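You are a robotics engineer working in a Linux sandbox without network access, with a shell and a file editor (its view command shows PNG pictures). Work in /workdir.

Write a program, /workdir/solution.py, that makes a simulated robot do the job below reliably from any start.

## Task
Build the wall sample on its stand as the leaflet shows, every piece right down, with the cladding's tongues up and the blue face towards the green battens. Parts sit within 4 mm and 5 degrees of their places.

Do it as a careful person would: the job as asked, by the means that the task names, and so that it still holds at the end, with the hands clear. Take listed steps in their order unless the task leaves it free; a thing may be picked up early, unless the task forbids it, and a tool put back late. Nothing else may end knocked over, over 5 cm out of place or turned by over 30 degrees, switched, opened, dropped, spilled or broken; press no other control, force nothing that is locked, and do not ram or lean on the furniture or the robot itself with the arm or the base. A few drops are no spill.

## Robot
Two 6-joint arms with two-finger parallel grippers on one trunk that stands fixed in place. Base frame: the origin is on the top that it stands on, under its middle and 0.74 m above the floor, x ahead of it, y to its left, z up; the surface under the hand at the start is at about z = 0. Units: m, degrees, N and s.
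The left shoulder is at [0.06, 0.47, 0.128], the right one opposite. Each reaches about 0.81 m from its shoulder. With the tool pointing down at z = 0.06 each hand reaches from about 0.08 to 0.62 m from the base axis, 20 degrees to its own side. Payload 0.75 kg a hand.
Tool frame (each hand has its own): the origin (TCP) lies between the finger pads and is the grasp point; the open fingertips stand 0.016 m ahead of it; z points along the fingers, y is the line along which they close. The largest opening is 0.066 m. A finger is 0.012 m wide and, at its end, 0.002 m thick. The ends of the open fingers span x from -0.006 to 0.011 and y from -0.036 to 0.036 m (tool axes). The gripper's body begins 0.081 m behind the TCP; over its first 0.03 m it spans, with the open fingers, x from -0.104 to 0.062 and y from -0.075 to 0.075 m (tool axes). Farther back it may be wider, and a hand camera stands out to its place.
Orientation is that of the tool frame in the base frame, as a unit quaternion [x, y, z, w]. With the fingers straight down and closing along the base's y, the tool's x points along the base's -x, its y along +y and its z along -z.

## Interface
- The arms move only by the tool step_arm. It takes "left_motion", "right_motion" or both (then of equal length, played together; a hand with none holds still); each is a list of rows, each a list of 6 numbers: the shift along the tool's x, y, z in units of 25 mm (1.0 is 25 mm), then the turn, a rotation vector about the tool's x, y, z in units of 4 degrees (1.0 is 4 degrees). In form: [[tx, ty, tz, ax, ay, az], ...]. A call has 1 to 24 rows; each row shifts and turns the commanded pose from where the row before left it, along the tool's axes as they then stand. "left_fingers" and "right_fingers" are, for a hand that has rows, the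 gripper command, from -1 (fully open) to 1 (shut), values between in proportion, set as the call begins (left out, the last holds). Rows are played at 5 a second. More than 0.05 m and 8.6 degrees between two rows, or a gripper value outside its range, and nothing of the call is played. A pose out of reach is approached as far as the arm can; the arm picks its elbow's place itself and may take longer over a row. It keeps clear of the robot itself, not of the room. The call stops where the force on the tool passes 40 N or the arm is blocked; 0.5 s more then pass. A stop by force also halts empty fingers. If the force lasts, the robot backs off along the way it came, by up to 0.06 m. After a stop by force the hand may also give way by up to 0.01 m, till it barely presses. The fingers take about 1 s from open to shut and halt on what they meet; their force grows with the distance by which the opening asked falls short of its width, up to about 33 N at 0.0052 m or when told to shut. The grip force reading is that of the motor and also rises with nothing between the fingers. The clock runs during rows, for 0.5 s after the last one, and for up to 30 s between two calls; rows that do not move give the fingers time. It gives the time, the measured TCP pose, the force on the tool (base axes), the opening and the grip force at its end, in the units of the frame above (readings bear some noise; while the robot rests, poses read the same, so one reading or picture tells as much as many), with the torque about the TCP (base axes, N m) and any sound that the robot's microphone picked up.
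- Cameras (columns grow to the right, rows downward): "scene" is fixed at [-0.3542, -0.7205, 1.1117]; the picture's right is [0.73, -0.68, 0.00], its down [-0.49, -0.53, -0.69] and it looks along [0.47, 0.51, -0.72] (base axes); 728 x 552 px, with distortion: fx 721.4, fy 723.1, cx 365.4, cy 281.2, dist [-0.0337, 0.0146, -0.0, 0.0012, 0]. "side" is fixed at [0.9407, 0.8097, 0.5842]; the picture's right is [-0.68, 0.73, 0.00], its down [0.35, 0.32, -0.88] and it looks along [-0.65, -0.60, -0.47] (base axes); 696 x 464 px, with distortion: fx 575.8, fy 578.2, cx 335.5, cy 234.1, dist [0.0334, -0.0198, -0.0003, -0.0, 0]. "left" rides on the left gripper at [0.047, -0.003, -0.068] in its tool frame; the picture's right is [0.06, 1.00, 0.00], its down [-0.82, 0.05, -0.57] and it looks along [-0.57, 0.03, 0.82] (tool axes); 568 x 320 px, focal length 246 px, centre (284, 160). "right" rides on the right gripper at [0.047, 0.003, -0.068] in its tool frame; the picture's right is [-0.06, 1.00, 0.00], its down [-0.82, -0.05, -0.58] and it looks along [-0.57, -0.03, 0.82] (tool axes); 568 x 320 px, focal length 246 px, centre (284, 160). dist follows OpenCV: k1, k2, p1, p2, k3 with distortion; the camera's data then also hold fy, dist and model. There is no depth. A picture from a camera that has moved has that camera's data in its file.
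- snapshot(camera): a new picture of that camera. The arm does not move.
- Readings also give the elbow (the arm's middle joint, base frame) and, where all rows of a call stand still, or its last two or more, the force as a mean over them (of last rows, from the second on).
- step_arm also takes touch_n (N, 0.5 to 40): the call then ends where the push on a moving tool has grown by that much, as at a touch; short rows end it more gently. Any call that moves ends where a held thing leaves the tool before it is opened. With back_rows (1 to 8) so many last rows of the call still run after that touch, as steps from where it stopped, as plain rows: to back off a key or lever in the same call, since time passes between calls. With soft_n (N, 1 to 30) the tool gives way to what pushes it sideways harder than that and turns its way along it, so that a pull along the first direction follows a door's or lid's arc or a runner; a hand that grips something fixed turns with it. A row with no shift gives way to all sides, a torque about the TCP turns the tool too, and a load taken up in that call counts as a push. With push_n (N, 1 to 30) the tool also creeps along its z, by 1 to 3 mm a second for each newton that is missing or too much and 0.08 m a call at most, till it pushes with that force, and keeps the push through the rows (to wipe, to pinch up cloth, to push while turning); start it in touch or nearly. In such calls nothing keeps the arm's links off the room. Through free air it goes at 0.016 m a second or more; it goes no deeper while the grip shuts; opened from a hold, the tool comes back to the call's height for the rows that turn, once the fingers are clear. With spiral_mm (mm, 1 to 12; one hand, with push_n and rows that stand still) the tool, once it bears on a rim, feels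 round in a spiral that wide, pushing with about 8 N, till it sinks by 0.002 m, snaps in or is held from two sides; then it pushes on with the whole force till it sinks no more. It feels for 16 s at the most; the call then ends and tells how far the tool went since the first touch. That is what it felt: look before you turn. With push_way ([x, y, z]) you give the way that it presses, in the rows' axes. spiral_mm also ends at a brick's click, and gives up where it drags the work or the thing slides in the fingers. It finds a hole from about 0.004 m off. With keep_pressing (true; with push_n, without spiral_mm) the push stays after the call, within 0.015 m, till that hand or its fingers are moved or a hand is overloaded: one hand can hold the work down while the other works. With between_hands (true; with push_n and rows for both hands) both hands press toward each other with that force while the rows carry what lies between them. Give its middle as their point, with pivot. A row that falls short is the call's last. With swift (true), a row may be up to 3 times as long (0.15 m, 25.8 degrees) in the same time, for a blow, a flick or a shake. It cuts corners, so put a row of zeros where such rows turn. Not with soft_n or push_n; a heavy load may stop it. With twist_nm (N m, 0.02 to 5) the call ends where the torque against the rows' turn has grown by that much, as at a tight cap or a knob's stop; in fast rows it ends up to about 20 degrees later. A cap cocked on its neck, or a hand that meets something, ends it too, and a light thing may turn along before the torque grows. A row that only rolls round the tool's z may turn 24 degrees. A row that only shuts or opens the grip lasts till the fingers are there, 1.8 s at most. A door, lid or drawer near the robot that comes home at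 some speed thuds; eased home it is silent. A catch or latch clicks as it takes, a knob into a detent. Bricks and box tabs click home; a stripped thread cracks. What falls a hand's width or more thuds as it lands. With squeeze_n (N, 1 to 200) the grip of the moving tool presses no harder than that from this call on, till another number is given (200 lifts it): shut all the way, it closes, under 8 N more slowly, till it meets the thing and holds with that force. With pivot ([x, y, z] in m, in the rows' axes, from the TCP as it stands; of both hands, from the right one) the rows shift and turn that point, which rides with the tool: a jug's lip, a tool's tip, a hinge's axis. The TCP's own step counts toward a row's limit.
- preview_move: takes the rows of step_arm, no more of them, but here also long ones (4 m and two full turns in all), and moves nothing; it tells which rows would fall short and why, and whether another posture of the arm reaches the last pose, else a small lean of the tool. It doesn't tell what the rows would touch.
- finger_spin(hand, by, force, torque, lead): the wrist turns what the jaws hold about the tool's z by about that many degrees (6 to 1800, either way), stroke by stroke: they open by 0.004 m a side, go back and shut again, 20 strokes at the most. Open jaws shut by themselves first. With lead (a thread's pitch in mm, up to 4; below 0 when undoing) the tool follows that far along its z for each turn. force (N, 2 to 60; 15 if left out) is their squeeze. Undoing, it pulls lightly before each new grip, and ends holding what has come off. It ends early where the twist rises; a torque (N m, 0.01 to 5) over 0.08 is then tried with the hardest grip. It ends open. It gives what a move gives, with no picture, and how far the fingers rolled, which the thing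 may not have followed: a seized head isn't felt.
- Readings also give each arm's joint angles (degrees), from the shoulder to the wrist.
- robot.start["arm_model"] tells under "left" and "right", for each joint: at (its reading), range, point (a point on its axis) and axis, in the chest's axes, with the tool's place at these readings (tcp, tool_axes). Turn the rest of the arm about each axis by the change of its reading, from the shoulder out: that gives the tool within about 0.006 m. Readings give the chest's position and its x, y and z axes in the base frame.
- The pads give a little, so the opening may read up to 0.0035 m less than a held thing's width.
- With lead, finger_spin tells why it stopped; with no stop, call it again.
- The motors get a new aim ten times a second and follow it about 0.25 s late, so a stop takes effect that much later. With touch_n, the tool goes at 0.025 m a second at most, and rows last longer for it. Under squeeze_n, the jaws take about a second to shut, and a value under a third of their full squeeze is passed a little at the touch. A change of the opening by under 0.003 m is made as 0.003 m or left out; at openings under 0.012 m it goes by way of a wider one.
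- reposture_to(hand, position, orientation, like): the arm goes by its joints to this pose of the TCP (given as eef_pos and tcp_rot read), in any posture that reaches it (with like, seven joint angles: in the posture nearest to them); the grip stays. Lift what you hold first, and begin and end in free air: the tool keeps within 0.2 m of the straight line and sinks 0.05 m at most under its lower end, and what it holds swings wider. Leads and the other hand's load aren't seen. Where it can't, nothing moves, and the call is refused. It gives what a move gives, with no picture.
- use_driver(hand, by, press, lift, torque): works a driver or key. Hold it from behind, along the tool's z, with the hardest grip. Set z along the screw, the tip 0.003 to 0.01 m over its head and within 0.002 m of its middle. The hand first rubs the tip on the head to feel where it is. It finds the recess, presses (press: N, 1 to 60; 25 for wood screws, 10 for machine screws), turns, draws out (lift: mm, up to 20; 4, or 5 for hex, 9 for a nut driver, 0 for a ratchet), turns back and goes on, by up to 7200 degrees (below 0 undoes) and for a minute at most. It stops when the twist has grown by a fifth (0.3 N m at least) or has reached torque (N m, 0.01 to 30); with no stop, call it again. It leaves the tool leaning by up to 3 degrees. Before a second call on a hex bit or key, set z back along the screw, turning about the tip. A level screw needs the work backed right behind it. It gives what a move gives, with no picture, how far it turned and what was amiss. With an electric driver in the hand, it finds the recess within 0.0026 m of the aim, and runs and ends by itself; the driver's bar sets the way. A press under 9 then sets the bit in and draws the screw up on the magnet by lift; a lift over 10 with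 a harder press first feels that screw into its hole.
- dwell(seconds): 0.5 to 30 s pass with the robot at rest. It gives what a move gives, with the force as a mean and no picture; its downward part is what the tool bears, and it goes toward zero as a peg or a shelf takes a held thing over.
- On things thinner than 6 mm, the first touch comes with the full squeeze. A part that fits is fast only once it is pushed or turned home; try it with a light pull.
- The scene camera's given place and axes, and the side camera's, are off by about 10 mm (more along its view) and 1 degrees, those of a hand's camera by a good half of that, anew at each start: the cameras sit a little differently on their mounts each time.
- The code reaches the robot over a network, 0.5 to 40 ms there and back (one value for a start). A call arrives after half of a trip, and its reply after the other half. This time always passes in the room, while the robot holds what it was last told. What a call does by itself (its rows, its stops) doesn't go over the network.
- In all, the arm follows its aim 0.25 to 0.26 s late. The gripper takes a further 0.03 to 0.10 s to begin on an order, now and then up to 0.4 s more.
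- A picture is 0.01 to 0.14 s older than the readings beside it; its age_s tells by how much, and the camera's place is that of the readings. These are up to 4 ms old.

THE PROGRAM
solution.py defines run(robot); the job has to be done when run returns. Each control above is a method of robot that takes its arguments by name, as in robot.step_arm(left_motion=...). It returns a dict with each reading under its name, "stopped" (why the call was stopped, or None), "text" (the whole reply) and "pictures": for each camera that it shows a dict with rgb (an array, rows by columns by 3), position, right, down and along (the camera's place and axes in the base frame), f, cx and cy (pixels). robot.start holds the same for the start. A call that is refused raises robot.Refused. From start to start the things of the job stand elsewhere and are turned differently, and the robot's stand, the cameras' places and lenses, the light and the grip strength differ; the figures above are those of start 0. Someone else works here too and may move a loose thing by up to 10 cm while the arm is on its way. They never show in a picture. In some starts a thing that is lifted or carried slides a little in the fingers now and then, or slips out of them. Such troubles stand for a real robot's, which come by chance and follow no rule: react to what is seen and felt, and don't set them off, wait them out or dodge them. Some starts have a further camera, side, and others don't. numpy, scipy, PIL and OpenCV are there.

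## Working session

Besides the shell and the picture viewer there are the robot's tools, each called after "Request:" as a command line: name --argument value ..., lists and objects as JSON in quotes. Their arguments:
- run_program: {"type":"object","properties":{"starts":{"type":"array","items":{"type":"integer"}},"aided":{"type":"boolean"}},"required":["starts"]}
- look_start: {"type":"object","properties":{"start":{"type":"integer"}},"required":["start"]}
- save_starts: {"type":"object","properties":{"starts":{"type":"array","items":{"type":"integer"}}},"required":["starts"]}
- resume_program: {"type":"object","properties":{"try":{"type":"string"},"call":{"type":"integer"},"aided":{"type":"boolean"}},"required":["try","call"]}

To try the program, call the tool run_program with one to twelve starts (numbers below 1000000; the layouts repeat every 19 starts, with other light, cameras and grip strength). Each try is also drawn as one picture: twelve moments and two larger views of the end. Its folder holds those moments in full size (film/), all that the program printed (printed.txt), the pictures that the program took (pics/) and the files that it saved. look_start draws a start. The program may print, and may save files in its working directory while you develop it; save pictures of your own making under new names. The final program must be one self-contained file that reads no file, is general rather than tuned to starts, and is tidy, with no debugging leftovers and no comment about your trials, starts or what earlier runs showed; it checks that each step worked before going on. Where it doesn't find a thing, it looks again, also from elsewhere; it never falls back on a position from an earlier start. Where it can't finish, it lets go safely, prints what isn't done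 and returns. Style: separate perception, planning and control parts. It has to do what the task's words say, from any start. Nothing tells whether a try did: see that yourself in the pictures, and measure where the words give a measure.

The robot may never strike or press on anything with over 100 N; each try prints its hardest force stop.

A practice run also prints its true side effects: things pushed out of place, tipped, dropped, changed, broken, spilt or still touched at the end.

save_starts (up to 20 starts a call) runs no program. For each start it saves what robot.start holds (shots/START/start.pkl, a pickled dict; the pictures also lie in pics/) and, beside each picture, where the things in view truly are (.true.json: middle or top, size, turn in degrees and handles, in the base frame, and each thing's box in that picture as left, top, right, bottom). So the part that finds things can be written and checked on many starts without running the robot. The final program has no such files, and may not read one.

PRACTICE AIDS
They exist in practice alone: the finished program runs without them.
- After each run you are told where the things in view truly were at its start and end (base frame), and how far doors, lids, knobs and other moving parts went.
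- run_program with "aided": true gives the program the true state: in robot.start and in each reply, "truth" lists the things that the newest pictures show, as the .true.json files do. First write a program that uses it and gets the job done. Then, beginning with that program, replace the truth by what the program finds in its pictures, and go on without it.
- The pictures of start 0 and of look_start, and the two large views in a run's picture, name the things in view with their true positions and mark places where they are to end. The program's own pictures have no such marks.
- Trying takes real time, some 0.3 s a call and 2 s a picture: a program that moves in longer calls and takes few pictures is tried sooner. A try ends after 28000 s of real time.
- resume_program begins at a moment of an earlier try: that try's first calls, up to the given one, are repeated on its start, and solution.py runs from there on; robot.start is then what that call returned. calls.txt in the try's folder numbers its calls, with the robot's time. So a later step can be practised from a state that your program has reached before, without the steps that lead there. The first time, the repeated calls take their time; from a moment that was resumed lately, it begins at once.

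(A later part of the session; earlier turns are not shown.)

View /workdir/runs/029_start157/film.png

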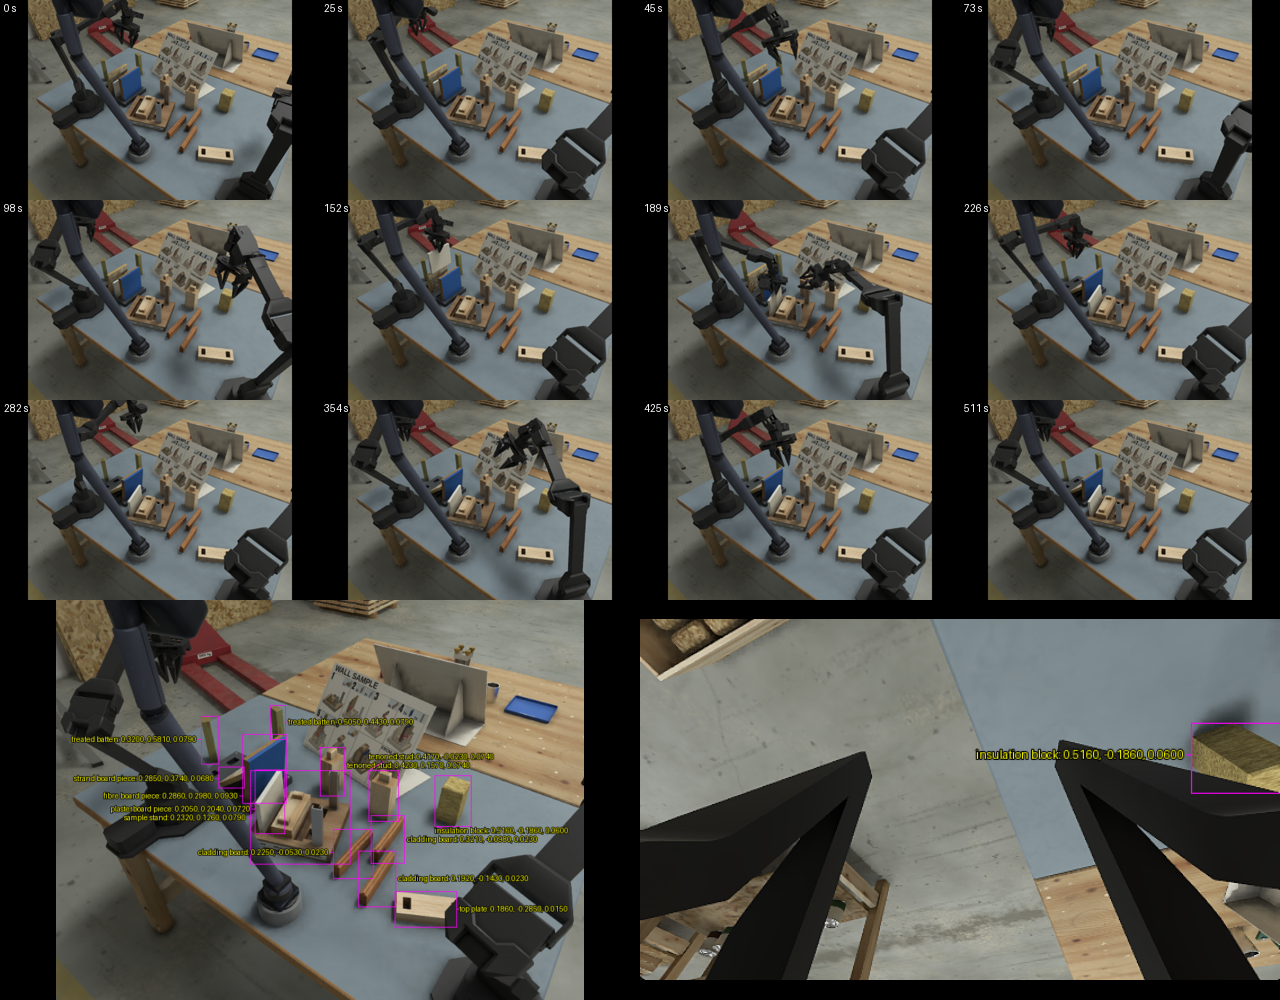

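```bash
cd /workdir && P=runs/029_start157/pics; python3 tmp/mont.py tmp/m1.png 3 0.9 $P/144_left.png $P/151_left.png $P/159_left.png $P/164_left.png $P/168_left.png $P/170_left.png $P/172_left.png $P/175_left.png $P/177_left.png $P/179_left.png $P/187_left.png $P/189_left.png; cat $P/159_left.json; sed -n '120,139p' runs/029_start157/calls.txt | tr '\n' ';'; cat src/40_search.py
```

```text
{"position": [0.2431, 0.3903, 0.3317], "right": [-0.0736, 0.9932, 0.0898], "down": [0.8807, 0.0224, 0.4732], "along": [0.4679, 0.1139, -0.8764], "f": 245.5, "cx": 284.0, "cy": 160.0, "age_s": 0.025}120 211.2 s step_arm;121 211.2 s snapshot;122 213.0 s step_arm;123 213.0 s snapshot;124 214.4 s step_arm;125 215.7 s step_arm;126 217.0 s step_arm;127 217.0 s snapshot;128 218.2 s step_arm;129 219.5 s step_arm;130 221.5 s step_arm;131 222.6 s step_arm;132 223.9 s step_arm;133 225.8 s step_arm;134 225.9 s snapshot;135 225.9 s snapshot;136 227.3 s step_arm;137 229.2 s step_arm;138 233.9 s step_arm;139 233.9 s snapshot;# ---- Colours and the search for things -----------------------------------------------

# Warmth, greenness and brightness of each colour against the table's (logarithms): means, then spreads.
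PALETTE = np.array([[0.00, 0.000, -0.05, 0.06, 0.03, 0.35], [0.08, -0.01, -0.80, 0.12, 0.04, 0.45],
                    [0.25, 0.005, -0.05, 0.11, 0.04, 0.90], [0.48, 0.020, -0.10, 0.20, 0.05, 0.90],
                    [0.80, 0.000, -0.50, 0.24, 0.05, 0.90], [0.66, 0.135, -0.25, 0.18, 0.05, 0.90],
                    [0.54, 0.145, -0.50, 0.22, 0.07, 0.90], [0.80, 0.060, -0.70, 0.18, 0.05, 1.00],
                    [-0.84, -0.01, -0.65, 0.40, 0.10, 1.00]], np.float32)
CORNER, CELL, GRID = np.array([-0.1, -0.74]), 0.004, (215, 370)
LAYERS = np.array([6, 16, 28, 42, 60, 85, 108, 132, 150, 168, 195, 235]) * MM


def shades(rgb):
    red, green, blue = np.moveaxis(np.log(rgb + 0.02), -1, 0)
    return np.stack([red - blue, green - (red + blue) / 2, (red + green + blue) / 3], -1)


def table_shade(views):
    """The commonest shade in the places where these views should show the table."""
    points = np.mgrid[0:0.5:0.02, -0.6:0.6:0.02, 0:1].reshape(3, -1).T
    samples = np.concatenate([view.shades_at(points, MAST)[0] for view in views])
    centre = np.median(samples[samples[:, 0] < np.median(samples[:, 0])], 0)
    for _ in range(5):
        centre = np.median(samples[(np.abs(samples - centre) < [0.08, 0.04, 0.5]).all(1)], 0)
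    return centre


def likeness(shade, colour):
    """From 0 to 1: how much shades, taken against the table's, look like a colour."""
    return np.exp(-0.5 * sum(np.square((shade[..., i] - PALETTE[colour, i]) / PALETTE[colour, 3 + i]) for i in range(3)))


def colour_match(views, kind, pose, occluders):
    """Of the thing's faces in sight: the number of points, their likeness to it, and the share of bare table."""
    points, colours = transform(pose, kind.skin), kind.skin_colours
    solid = Boxes.join([occluders, kind.boxes.at(pose)])
    sampled = [view.shades_at(points, solid) for view in views]
    shade = np.concatenate([shade - view.arm.table_shade for view, (shade, _) in zip(views, sampled)])
    colours = np.concatenate([colours[seen] for _, seen in sampled])
    alike, count = likeness(shade, colours), max(len(shade), 1)
    return len(shade), alike.sum() / count, np.maximum(likeness(shade, TABLE) - alike, 0).sum() / count


class Volume:
    """For cells in layers over the table: how the pixels that they fall on look, as a mean over views."""

    def __init__(self, views):
        total = np.zeros((len(LAYERS), *GRID, len(PALETTE) + 1), np.float32)
        rows, columns = np.ogrid[:GRID[0], :GRID[1]]
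        for view in views:
            shade = shades(cv2.blur(view.image, (2, 2))) - view.arm.table_shade
            sheet = np.dstack([likeness(shade, colour) for colour in range(len(PALETTE))] + [np.ones(shade.shape[:2], np.float32)])
            sheet[~view.clear_of_robot()] = 0
            for layer, height in enumerate(LAYERS):
                plane = inverse(view.camera)[:3] @ [[0, CELL, CORNER[0]], [CELL, 0, CORNER[1]], [0, 0, height], [0, 0, 1]]
                warped = cv2.warpPerspective(sheet, view.lens @ plane, GRID[::-1], flags=cv2.INTER_NEAREST | cv2.WARP_INVERSE_MAP)
                warped[plane[2, 0] * columns + plane[2, 1] * rows + plane[2, 2] < 0.03] = 0
                total[layer] += warped
        mean = np.moveaxis(total[..., :-1] / (total[..., -1:] + 0.5), -1, 0)
        self.empty = np.minimum(mean[TABLE] / 0.6, 1)
        self.solid = np.ascontiguousarray(mean - 2 * mean[TABLE])

    def table_top(self):
        """The outline of the cells that show bare table."""
        bare = cv2.erode((self.empty[0] > 0.9).astype(np.uint8), np.ones((5, 5), np.uint8))
        _, labels, sizes, _ = cv2.connectedComponentsWithStats(bare)
        cells = np.argwhere(bare & (sizes[labels, cv2.CC_STAT_AREA] > 300))
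        return cv2.convexHull((CORNER + cells * CELL).astype(np.float32))

    def take(self, boxes):
        """Marks the cells inside these boxes as explained."""
        corners = (boxes.corners().reshape(-1, 3)[:, :2] - CORNER) / CELL
        low, high = np.clip([corners.min(0), corners.max(0) + 1], 0, GRID).astype(int)
        layers, rows, columns = np.mgrid[:len(LAYERS), low[0]:high[0], low[1]:high[1]].reshape(3, -1)
        inside = boxes.distance(np.c_[CORNER + np.c_[rows, columns] * CELL, LAYERS[layers]]) < 0
        self.solid[:, layers[inside], rows[inside], columns[inside]] = -0.5

    def candidates(self, kind, rest, area, rng):
        """Peaks (score, pose) within an outline for a thing lying this way: its colours inside, table around it."""
        boxes = kind.solid.at(rest)
        reach = int(norm(boxes.corners()[..., :2]).max() / CELL) + 6
        layers, count = (3, 160) if kind in FIXTURES else (len(LAYERS), 80)  # large things show best near the table
        cells = np.mgrid[:layers, -reach:reach + 1, -reach:reach + 1].reshape(3, -1)
        points = np.c_[cells[1] * CELL, cells[2] * CELL, LAYERS[cells[0]]]
        distances = np.array([boxes[[i]].distance(points) for i in range(len(boxes.halves))])
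        colours, distance = kind.colours.take(distances.argmin(0), mode="clip"), distances.min(0)
        inside = rng.permutation(np.flatnonzero(distance < -0.001))[:count]
        around = rng.permutation(np.flatnonzero((distance > 0.004) & (distance < 0.016)))[:count]
        pad = ((0, 0), (reach, reach), (reach, reach))
        solid, empty = {c: np.pad(self.solid[c], pad) for c in kind.colours}, np.pad(self.empty, pad)
        terms = ([(solid[colours[i]][cells[0, i]], 1 / len(inside)) for i in inside]
                 + [(empty[cells[0, i]], 0.6 / len(around)) for i in around])

        yaws = np.arange(0, np.pi if kind.same(HALF_TURN @ rest, rest) else 2 * np.pi, 7.5 * DEG)
        scores = np.zeros((len(yaws), *GRID), np.float32)
        for score, yaw in zip(scores, yaws):
            offsets = np.rint(transform(turn(Z, yaw), points[np.r_[inside, around]])[:, :2] / CELL).astype(int) + reach
            for (layer, weight), (row, column) in zip(terms, np.clip(offsets, 0, 2 * reach)):
                cv2.scaleAdd(layer[row:row + GRID[0], column:column + GRID[1]], weight, score, score)

        allowed = np.zeros(GRID, np.uint8)
        cv2.fillConvexPoly(allowed, ((area[:, 0] - CORNER) / CELL)[:, ::-1].astype(np.int32), 1)
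        best = scores.max(0)
        spots = np.argwhere((best == maximum_filter(best, 13)) & (best * allowed > 0.2))
        found = []
        for spot in spots[np.argsort(-best[tuple(spots.T)])[:4]]:
            low = np.maximum(spot - 6, 0)
            near = scores[:, low[0]:spot[0] + 7, low[1]:spot[1] + 7]
            by_yaw = near.max((1, 2))
            while by_yaw.max() > best[tuple(spot)] - 0.12:
                yaw = by_yaw.argmax()
                cell = low + np.unravel_index(near[yaw].argmax(), near.shape[1:])
                found.append((by_yaw[yaw], shift([*CORNER + cell * CELL, 0]) @ turn(Z, yaws[yaw]) @ rest))
                by_yaw[np.arange(yaw - 2, yaw + 3) % len(yaws)] = -1
        return found
```

View /workdir/tmp/m1.png

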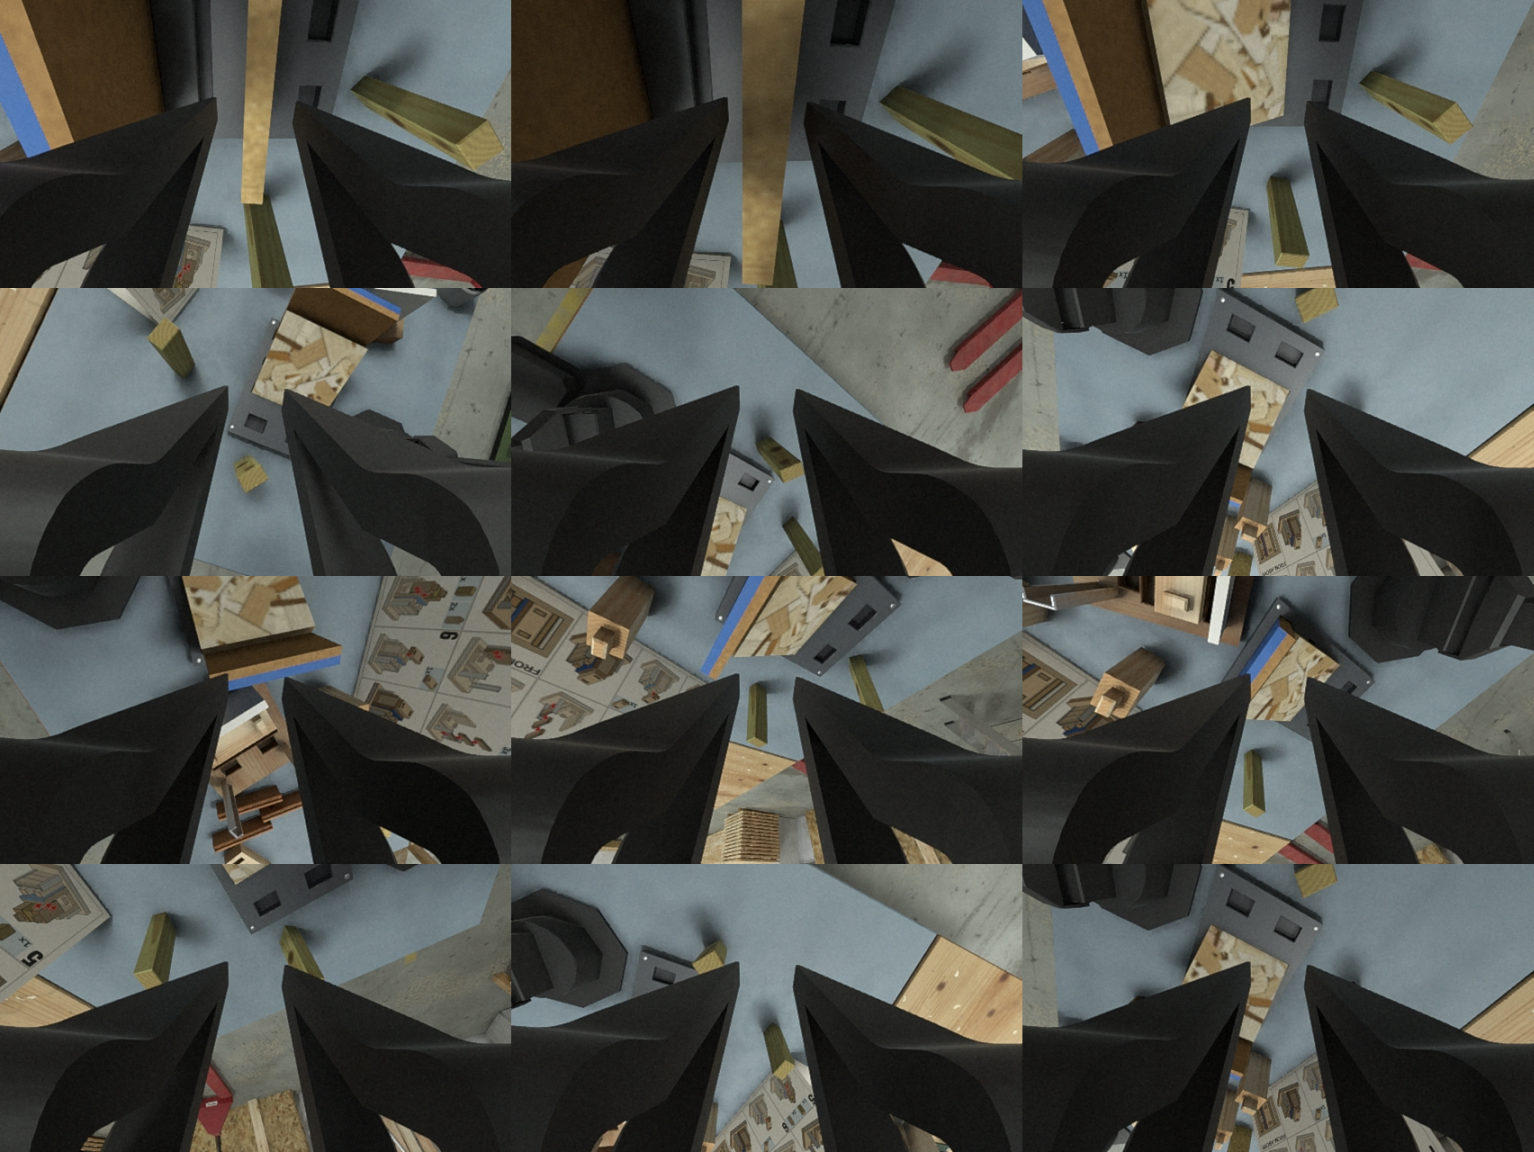

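```bash
cd /workdir; cat src/35_edges.py; cat tmp/s4.py; cat tmp/r3.py | head -40
```

```text
# ---- Pictures and edges --------------------------------------------------------------

FINGER_OUTLINE = np.array([(x, y, z) for x0, x1, thick, z in ((-6.5, 8.5, 3, 17), (-23, 23, 19, -32), (-29, 29, 26, -50))
                           for x in (x0, x1) for y in (-0.3, thick)]) * MM
SAMPLE_SPACING = 8


class View:
    """A hand camera's picture, with the postures that both arms had when it was taken."""

    def __init__(self, picture, arm, other):
        self.arm, self.opening = arm, arm.opening
        self.q = joint_angles(arm.shoulder, camera_pose(picture) @ inverse(arm.nominal_mount))
        self.robot = Boxes.join([other.boxes().grown(0.003), other.foot(), arm.foot(), arm.links(), MAST])
        self.lens = np.array([[picture["f"], 0, picture["cx"] - 0.5],
                              [0, picture.get("fy", picture["f"]), picture["cy"] - 0.5], [0, 0, 1]])
        rgb = picture["rgb"]
        if "dist" in picture:
            rgb = cv2.undistort(rgb, self.lens, np.array(picture["dist"], float))
        self.image = cv2.GaussianBlur(rgb.astype(np.float32) / 255, (0, 0), 0.5)
        self.refresh()

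    def refresh(self):
        """Takes on the present calibration."""
        mount = self.arm.camera_mount()
        self.camera = self.arm.pose(self.q) @ mount
        covered = np.zeros(self.image.shape[:2], np.uint8)
        for side in (-1, 1):
            finger = (FINGER_OUTLINE + [0, self.opening / 2, 0]) * [1, side, 1]
            cv2.fillConvexPoly(covered, cv2.convexHull(self.pixels(transform(inverse(mount), finger)).astype(np.int32)), 1)
        self.usable = cv2.dilate(covered, np.ones((9, 9), np.uint8), borderType=cv2.BORDER_CONSTANT, borderValue=1) == 0

    def jacobian(self):
        result = self.arm.jacobian(self.q)
        result[:, self.arm.mount] = adjoint(self.arm.pose(self.q) @ self.arm.camera_mount())
        return result

    def pixels(self, local):
        return (local / np.maximum(local[:, 2:], 0.005)) @ self.lens[:2].T

    def locate(self, points, occluders):
        """Pixels of points in the base frame, and which of them are in plain sight."""
        pixels = self.pixels(transform(inverse(self.camera), points))
        columns, rows = np.clip(pixels.round(), 0, np.array(self.usable.shape[::-1]) - 1).astype(int).T
        seen = self.usable[rows, columns] & ((points - self.camera[:3, 3]) @ self.camera[:3, 2] > 0.02)
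        if seen.any():
            seen[seen] = ~Boxes.join([occluders, self.robot]).hide(self.camera[:3, 3], points[seen])
        return pixels, seen

    def share_seen(self, kind, pose, occluders):
        """How much of a thing is in sight, weighted by its nearness."""
        return self.locate(transform(pose, kind.skin), occluders)[1].mean() / norm(kind.centre(pose) - self.camera[:3, 3])

    def shades_at(self, points, occluders):
        pixels, seen = self.locate(points, occluders)
        columns, rows = pixels[seen].round().astype(int).T
        return shades(self.image[rows, columns]), seen

    def clear_of_robot(self):
        """The pixels that show neither fingers nor the rest of the robot."""
        covered = np.zeros(self.image.shape[:2], np.uint8)
        for corners in transform(inverse(self.camera), self.robot.corners()):
            if corners[:, 2].min() > 0.01:
                cv2.fillConvexPoly(covered, cv2.convexHull(self.pixels(corners).astype(np.int32)), 1)
        return self.usable & (covered == 0)


@dataclass
class EdgeSamples:
    """Short pieces of a thing's edges as a view should show them."""
    pixels: np.ndarray
    along: np.ndarray   # half of each piece, in pixels
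    normal: np.ndarray  # one step across it: a pixel, or more from so near that the model's flaws show
    slope: np.ndarray   # steps across the edge for a small motion of the thing, in its own axes
    weight: np.ndarray  # inverse variance of a piece that is found


def edge_samples(view, kind, pose, occluders):
    eye = transform(inverse(pose), view.camera[None, :3, 3])[0]
    rays = kind.edges - eye
    depth, focal = norm(rays), view.lens[0, 0]
    angle = norm(rays[:, 0] / depth[:, :1] - rays[:, 1] / depth[:, 1:])
    count = np.minimum(np.round(angle * focal / SAMPLE_SPACING), 40).astype(int)
    edge = np.repeat(np.arange(len(count)), count)
    share = (np.arange(len(edge)) - (np.cumsum(count) - count)[edge] + np.array([[0.15], [0.85]])) / count[edge]
    share = share * depth[edge, 0] / (share * depth[edge, 0] + (1 - share) * depth[edge, 1])
    ends = kind.edges[edge, 0] + share[..., None] * (kind.edges[edge, 1] - kind.edges[edge, 0])

    solid = Boxes.join([occluders, kind.core.at(pose)]).grown(-0.3 * MM)
    pixels, seen = view.locate(transform(pose, ends.reshape(-1, 3)), solid)
    seen = seen.reshape(2, -1).all(0)
    pixels, points, edge = pixels.reshape(2, -1, 2)[:, seen], ends.mean(0)[seen], edge[seen]
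    along, pixels = (pixels[1] - pixels[0]) / 2, pixels.mean(0)
    tangent = along / norm(along)[:, None]
    normal = tangent[:, ::-1] * [-1, 1]

    to_camera = inverse(view.camera) @ pose
    local = transform(to_camera, points)
    push = focal / local[:, 2:] * np.c_[normal, -(normal * local[:, :2]).sum(1) / local[:, 2]] @ to_camera[:3, :3]

    step = np.maximum(0.5 * MM * norm(push), 1)[:, None]
    push /= step
    across, lengthwise = (np.abs(axis @ pixels.T - (axis * pixels).sum(1)[:, None]) for axis in (normal / step, tangent))
    crowded = ((across < 2.5) & (lengthwise < 0.75 * SAMPLE_SPACING) & (np.abs(tangent @ tangent.T) > 0.9)
               & (edge[:, None] != edge)).any(1)
    shared = 0.2 ** 2 + (0.3 * MM * norm(push)) ** 2 + 0.6 ** 2 * crowded
    weight = 1 / (0.3 ** 2 + shared * np.bincount(edge, minlength=1)[edge])
    return EdgeSamples(pixels, along, normal * step, np.c_[push, np.cross(points, push)], weight)


def edge_peaks(image, samples, radius):
    """For each sample, the offsets across it at which the picture has its clearest edges, and their clarity."""
    steps = np.arange(-radius - 1, radius + 2)
    grid = (samples.pixels[:, None, None] + steps[:, None, None] * samples.normal[:, None, None]
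            + np.linspace(-1, 1, 5)[:, None] * samples.along[:, None, None]).astype(np.float32)
    profile = cv2.remap(image, grid.reshape(len(grid), -1, 2), None, cv2.INTER_LINEAR, borderMode=cv2.BORDER_REPLICATE)
    profile = np.ascontiguousarray(profile.reshape(len(grid), len(steps), 5, 3).transpose(2, 3, 0, 1)).mean(0)
    step = np.sqrt(np.square(profile[..., 2:] - profile[..., :-2]).sum(0))
    contrast = step / ((profile[..., 2:] + profile[..., :-2]).mean(0) / 2 + 0.15)
    before, after = np.roll(step, 1, 1), np.roll(step, -1, 1)
    peak = (step > before) & (step >= after)
    peak[:, [0, -1]] = False
    fraction = np.clip(0.5 * (after - before) / np.maximum(2 * step - after - before, 1e-6), -0.5, 0.5)
    clarity = peak * contrast ** 2 / (contrast ** 2 + 0.18 ** 2)
    clearest = np.arange(len(grid))[:, None], np.argsort(-clarity, 1)[:, :3 + radius // 4]
    return (steps[1:-1] + fraction)[clearest].astype(np.float32), clarity[clearest]


def nearest_peaks(offsets, clarity, expected, width):
    """The peak that best fits each expected offset (..., n), and how well it does."""
    merit = np.log(clarity + 1e-9) - np.square(offsets - expected[..., None].astype(np.float32)) / (2 * width ** 2)
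    best = merit.argmax(-1)
    return offsets[np.arange(len(offsets)), best], np.exp(np.take_along_axis(merit, best[..., None], -1)[..., 0])


def best_motion(slope, offsets, clarity, weight, rng):
    """The motion that lays most samples on edges, in units of the prior's spread."""
    radius = int(np.abs(offsets).max()) + 6
    reach = np.linalg.svd(slope, compute_uv=False) / np.sqrt(len(slope))
    tries = rng.normal(size=(int(min(40 * np.prod(np.maximum(reach / 1.2, 1)), 12000)), 6))
    tries[0] = 0
    if len(tries) > 40:
        some = np.arange(0, len(slope), 1 + len(slope) // 250)
        field = nearest_peaks(offsets[some], clarity[some], np.arange(-radius, radius + 1)[:, None], 2.2)[1]
        cells = np.clip(np.rint(tries @ slope[some].T).astype(int) + radius, 0, 2 * radius)
        tries = tries[np.argsort(0.5 * (tries ** 2).sum(1) - field[cells, np.arange(len(some))].sum(1))[:40]]
    motions = tries[:40 if reach[0] > 1.2 else 6]
    for width in (2.5, 1.8, 1.3, 1.0, 1.0):
        found, merit = nearest_peaks(offsets, clarity, motions @ slope.T, width)
        pull = (merit * weight / width ** 2)[..., None] * slope
        motions = np.linalg.solve(slope.T @ pull + np.eye(6), (found[:, None] @ pull).swapaxes(1, 2))[..., 0]
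    return motions[np.argmax(merit.sum(1) - (motions ** 2).sum(1))]


@dataclass
class Fit:
    """A pose that lays a thing's edges on those of pictures."""
    pose: np.ndarray
    count: int = 0                  # edge samples in sight
    quality: float = 0.0            # how well they lie on edges, from 0 to 1
    information: np.ndarray = None  # normal equations for a motion in the thing's own axes
    gradient: np.ndarray = None


def fit_pose(views, kind, expected, cov, occluders, rng):
    """Searches around the expected pose, as far as its covariance (in its own axes) allows."""
    values, axes = np.linalg.eigh(cov)
    root = axes * np.sqrt(np.maximum(values, 1e-12))
    pose = expected
    for scale in (1.0, 0.2, 0.0):
        sampled = [(view, edge_samples(view, kind, pose, occluders)) for view in views]
        sampled = [(view, samples) for view, samples in sampled if len(samples.weight)]
        if sum(len(samples.weight) for _, samples in sampled) < 8:
            return Fit(expected)
        slope = np.concatenate([samples.slope for _, samples in sampled])
        weight = np.concatenate([samples.weight for _, samples in sampled])
        radius = int(min(4 + 2.5 * scale * np.percentile(norm(slope @ root), 90), 44))
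        offsets, clarity = map(np.concatenate, zip(*[edge_peaks(view.image, samples, radius) for view, samples in sampled]))
        if scale == 1:
            pose = pose @ pose_of(root @ best_motion(slope @ root, offsets, clarity, weight, rng))
        elif scale:
            prior, motion = np.linalg.solve(root, vector_of(inverse(pose) @ expected)), np.zeros(6)
            for width in (2.0, 1.4, 1.0, 1.0):
                found, merit = nearest_peaks(offsets, clarity, slope @ root @ motion, width)
                pull = (merit * weight)[:, None] * slope @ root
                motion = np.linalg.solve(pull.T @ slope @ root + np.eye(6), pull.T @ found + prior)
            pose = pose @ pose_of(root @ motion)
    found, merit = nearest_peaks(offsets, clarity, np.zeros(len(weight)), 1.0)
    pull = (merit * weight)[:, None] * slope
    return Fit(pose, len(merit), merit.mean(), pull.T @ slope, pull.T @ found)


def relative_jacobian(view, body):
    """The body's motion against the camera, in the body's axes, for a change of each uncertain number."""
    return adjoint(inverse(body.pose())) @ (body.jacobian() - view.jacobian())


def absorb(belief, view, body, fit):
    """Iterated Kalman update with the pose that the fit gives the body relative to the camera."""
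    seen, prior = inverse(view.camera) @ fit.pose, belief.mean.copy()
    for _ in range(3):
        slope = relative_jacobian(view, body)
        camera = view.arm.pose(view.q) @ view.arm.camera_mount()
        miss = vector_of(inverse(camera @ seen) @ body.pose()) + slope @ (prior - belief.mean)
        gain = belief.cov @ slope.T @ np.linalg.inv(np.eye(6) + fit.information @ slope @ belief.cov @ slope.T)
        belief.mean = prior + gain @ (fit.gradient - fit.information @ miss)
    belief.cov -= gain @ fit.information @ slope @ belief.cov
    belief.cov = (belief.cov + belief.cov.T) / 2
    view.refresh()


import sys;sys.path[:0]=['/workdir/dev','/workdir/tmp']
from off import *
def load(s):
    S=pickle.load(open(f'/workdir/tmp/scene{s}.pkl','rb'));K={k.name:k for k in (*KIND.values(),RACK)}
    for b in S.bodies: b.kind=K[b.kind.name]
    S.missing=[K[k.name] for k in S.missing]
    for a in S.arms.values(): a.troubles=[];a.range=np.sort(mirrored(a.hand,JOINT_RANGE.T),0)
    return S
if __name__=='__main__':
  ims=[]
  for s in (5,11):
    D=survey_log(s);S=load(s);V=make_views(D,S.arms);vol=Volume(V)
    t=[t for t in truths(D) if t['name']=='leaflet'][0];print(t)
    for c,p in vol.candidates(LEAFLET,LEAFLET.rests[0],S.table,S.rng): print(round(c,2),vector_of(p)[[0,1,2,5]]/[MM,MM,MM,DEG])
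    ims+=[((np.vstack([np.hstack([vol.solid[WHITE,l][100:][::-1,::-1]*.5+.5,1-vol.empty[l][100:][::-1,::-1]]) for l in (1,6,10)]).clip(0,1))[...,None]*[255,255,255]).astype(np.uint8)]
    ims+=[draw(v,[(b.kind,b.pose()) for b in S.bodies]) for v in [V[i] for i in ((3,9,12) if s==5 else (24,25,27))]]
  mont(ims,'tmp/a.png',2)
import sys;sys.path[:0]=['/workdir/dev','/workdir/tmp']
from lay import *
def prep(seed,k):
    S=layout(seed);st=S.all_of(STAND)[0]
    for place in WALL[:k]:
        b=[b for b in S.all_of(place.kind) if b.carrier is None][0];b.put(st.pose()@place.pose(),FLAT,st)
    return S,st
def top(S,extra=()):
    im=np.full((700,1100,3),235,np.uint8);px=lambda p:np.c_[550-p[:,1]*750,620-p[:,0]*750].astype(np.int32)
    cv2.polylines(im,[px(S.table[:,0])],True,(200,160,120),1)
    for B,c in [(a.foot(),(60,60,60)) for a in S.arms.values()]+[(MAST[[0]],(90,60,60))]+[(b.kind.boxes.at(b.pose()),(0,0,200) if b.kind is STAND else (0,120,0)) for b in S.bodies]+[(e,(220,0,0)) for e in extra]:
        for co in B.corners(): cv2.polylines(im,[cv2.convexHull(px(co))],True,c,1,cv2.LINE_AA)
    return im
if __name__=='__main__':
  ims=[]
  for seed,k in ((46,8),(3,0),(34,0),(30,1),(75,2),(89,2)):
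    S,st=prep(seed,k);P=Planner(S);place=WALL[k];bodies=[b for b in S.all_of(place.kind) if b.carrier is None]
    ims.append(top(S))
    print(seed,place.kind.name,'stand',(vector_of(st.pose())[[0,1,5]]/[MM,MM,DEG]).round())
    g=grasps_of(place.kind)
    for arm in S.arms.values():
        o=[]
        for least,spare in ((.001,DEG),(-.001,-.5*DEG),(-1,DEG),(.001,-8*DEG)):
            e,r=P.insertions(arm,place,g,bodies,least,spare);o.append((np.isfinite(e).sum(1).tolist(),int(np.isfinite(r.min(0)).sum()),int(np.isfinite(e.min(0)+r.min(0)).sum())))
        print('   ',arm.hand,len(g.tools),o)
  mont(ims,'tmp/a.png',2,0.7)
```

Request:
save_starts --starts '[157]'

```text
shots/157: start.pkl, pics/000_scene.true.json, pics/000_right.true.json, pics/000_left.true.json, pics/000_side.true.json
```

```bash
cd /workdir && md5sum solution.py && diff -r src tmp/src_028 && echo same && wc -l src/* solution.py && cat tmp/chk.py && head -3 tmp/t028.txt && ls runs | tail -20
```

```text
3a89df402a66b04631a2ade044177ecc  solution.py
same
   262 src/10_geometry.py
   170 src/20_things.py
   145 src/30_belief.py
   211 src/35_edges.py
   117 src/40_search.py
   239 src/45_scene.py
   364 src/50_plan.py
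   116 src/55_route.py
    60 src/57_view.py
   138 src/60_control.py
   280 src/65_skills.py
   199 src/70_job.py
  2301 solution.py
  4602 total
import sys,numpy as np
# rows: start: stand x y yaw | pl st fi ba stud ba stud in plate cl cl cl  (x y z yaw each, mm)
names='plaster strand fibre batten stud batten stud insul plate clad clad clad'.split()
P={'plaster':[(-82.4,0,72)],'strand':[(-64.5,0,91)],'fibre':[(20,0,98)],'batten':[(47.5,44.7,91),(47.5,-44.7,91)],
   'stud':[(-24,53.5,138),(-24,-53.5,138)],'insul':[(-24,0,124)],'plate':[(-24,0,199)],'clad':[(74.2,0,z) for z in (57,97,137)]}
for line in open(sys.argv[1]):
    if not line.strip(): continue
    s,rest=line.split(':');parts=[list(map(float,p.split())) for p in rest.split(';')]
    sx,sy,yaw=parts[0];c,n=np.cos(np.radians(yaw)),np.sin(np.radians(yaw))
    used=set();worst=(0,'');wa=0;wz=0
    for name,(x,y,z,a) in zip(names,parts[1:]):
        l=np.array([c*(x-sx)+n*(y-sy),-n*(x-sx)+c*(y-sy),z])
        d=[np.linalg.norm(l-p) for p in P[name]];i=int(np.argmin(d));used.add((name,i))
        m=360 if name=='fibre' else 180
        wa=max(wa,abs((a-yaw+m/2)%m-m/2));worst=max(worst,(round(d[i],1),name));wz=max(wz,abs(z-P[name][i][2]))
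    print(s,'places filled',len(used),'worst mm',worst,'worst z',wz,'worst yaw',wa)
139: 197 149 92; 200 66 72 -88; 199 85 91 92; 196 169 98 92; 150 195 91 92; 144 123 138 92; 240 198 91 92; 251 127 138 -89; 197 125 124 -88; 197 125 199 -88; 195 223 97 92; 194 223 137 92; 194 223 57 92
141: 320 17 82; 309 -65 72 82; 311 -47 91 -98; 322 37 98 82; 282 70 91 82; 264 0 138 -97; 371 58 91 -98; 370 -14 138 82; 318 -5 124 -98; 317 -7 199 83; 330 90 137 -98; 329 90 97 82; 330 90 57 82
143: 275 47 -83; 265 130 72 97; 267 112 91 97; 278 28 98 -83; 326 6 91 97; 219 65 138 97; 237 -5 91 97; 325 78 138 -83; 272 71 124 97; 273 71 199 97; 285 -26 97 -83; 285 -26 57 -83; 285 -26 137 -83
027_start156
027_start161
028_start139
028_start141
028_start143
028_start144
028_start145
028_start146
028_start148
028_start149
028_start150
028_start152
028_start153
028_start166
029_start154
029_start155
029_start157
029_start170
029_start175
029_start180
```

```bash
cd /workdir && cat > tmp/t029.txt <<'E'
154: 270 134 168; 351 117 72 -12; 333 121 91 -12; 250 138 98 168; 214 100 91 168; 304 182 138 168; 233 188 91 168; 282 77 138 168; 295 130 124 168; 294 130 199 -12; 197 149 57 -12; 197 150 97 -12; 197 149 137 168
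155: 242 25 -93; 247 108 72 -93; 246 90 91 87; 241 5 98 -93; 285 -25 91 87; 297 46 138 87; 195 -20 91 -93; 190 52 138 -93; 244 48 124 -93; 243 50 199 -93; 238 -49 57 87; 239 -49 137 -93; 239 -49 97 -93
170: 214 -58 -7; 132 -48 72 173; 150 -50 91 173; 234 -60 98 -7; 267 -18 91 -7; 184 -108 138 173; 256 -108 91 -6; 197 -2 138 -7; 191 -55 124 173; 191 -55 199 -7; 288 -66 57 -7; 289 -66 97 173; 289 -66 137 -7
175: 234 -78 -105; 255 2 72 75; 251 -16 91 75; 228 -98 98 -105; 178 -112 91 -105; 188 -41 138 75; 265 -136 91 -105; 291 -69 138 75; 239 -56 124 -105; 239 -56 199 75; 214 -150 57 75; 215 -150 137 -105; 214 -150 97 -105
180: 253 17 -81; 240 98 72 -81; 243 80 91 99; 257 -3 98 -81; 305 -23 91 -81; 196 32 138 -81; 216 -37 91 -81; 302 49 138 99; 249 40 124 99; 249 40 199 -81; 265 -57 97 99; 265 -56 57 99; 265 -56 137 -81
E
python3 tmp/chk.py tmp/t029.txt; ls runs/029_start154 runs/029_start154/film; cat tmp/mont.py; for s in 154 155 157 170 175 180; do echo "== $s"; cat runs/029_start$s/printed.txt; done
```

```text
154 places filled 12 worst mm (np.float64(1.8), 'insul') worst z 0 worst yaw 0
155 places filled 12 worst mm (np.float64(1.2), 'insul') worst z 0 worst yaw 0
170 places filled 12 worst mm (np.float64(1.7), 'clad') worst z 0 worst yaw 1.0
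175 places filled 12 worst mm (np.float64(1.7), 'plate') worst z 0 worst yaw 0
180 places filled 12 worst mm (np.float64(0.9), 'fibre') worst z 0 worst yaw 0
runs/029_start154:
calls.txt
film
film.png
pics
printed.txt
solution.py

runs/029_start154/film:
00_0s.png
01_43s.png
02_84s.png
03_177s.png
04_246s.png
05_340s.png
06_473s.png
07_652s.png
08_846s.png
09_1046s.png
10_1226s.png
11_1366s.png
import sys,cv2,numpy as np
def mont(files,out,cols=2,scale=1.0):
    ims=[cv2.imread(f) if isinstance(f,str) else f for f in files]
    h=max(i.shape[0] for i in ims);w=max(i.shape[1] for i in ims)
    rows=(len(ims)+cols-1)//cols
    M=np.zeros((rows*h,cols*w,3),np.uint8)
    for k,i in enumerate(ims):
        M[k//cols*h:k//cols*h+i.shape[0],k%cols*w:k%cols*w+i.shape[1]]=i
    if scale!=1: M=cv2.resize(M,None,fx=scale,fy=scale,interpolation=cv2.INTER_CUBIC if scale>1 else cv2.INTER_AREA)
    cv2.imwrite(out,M)
if __name__=='__main__':
    mont(sys.argv[4:],sys.argv[1],int(sys.argv[2]),float(sys.argv[3]))
== 154
The wall sample is built.
== 155
The wall sample is built.
== 157
Trying the strand board again: the left arm stopped: stopped in row 6 (left hand): the held thing left the tool; the commanded pose is now the measured one.
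Not done, as the strand board was not found. Still to be fitted: strand board, cladding board, cladding board, cladding board, batten, batten, fibre board, insulation block, stud, stud, top plate.
== 170
The wall sample is built.
== 175
Trying the cladding board again: the right arm stopped: stopped in row 5 (right hand): the held thing left the tool; the commanded pose is now the measured one.
The wall sample is built.
== 180
Trying the top plate again: it is not where it was.
The wall sample is built.
```

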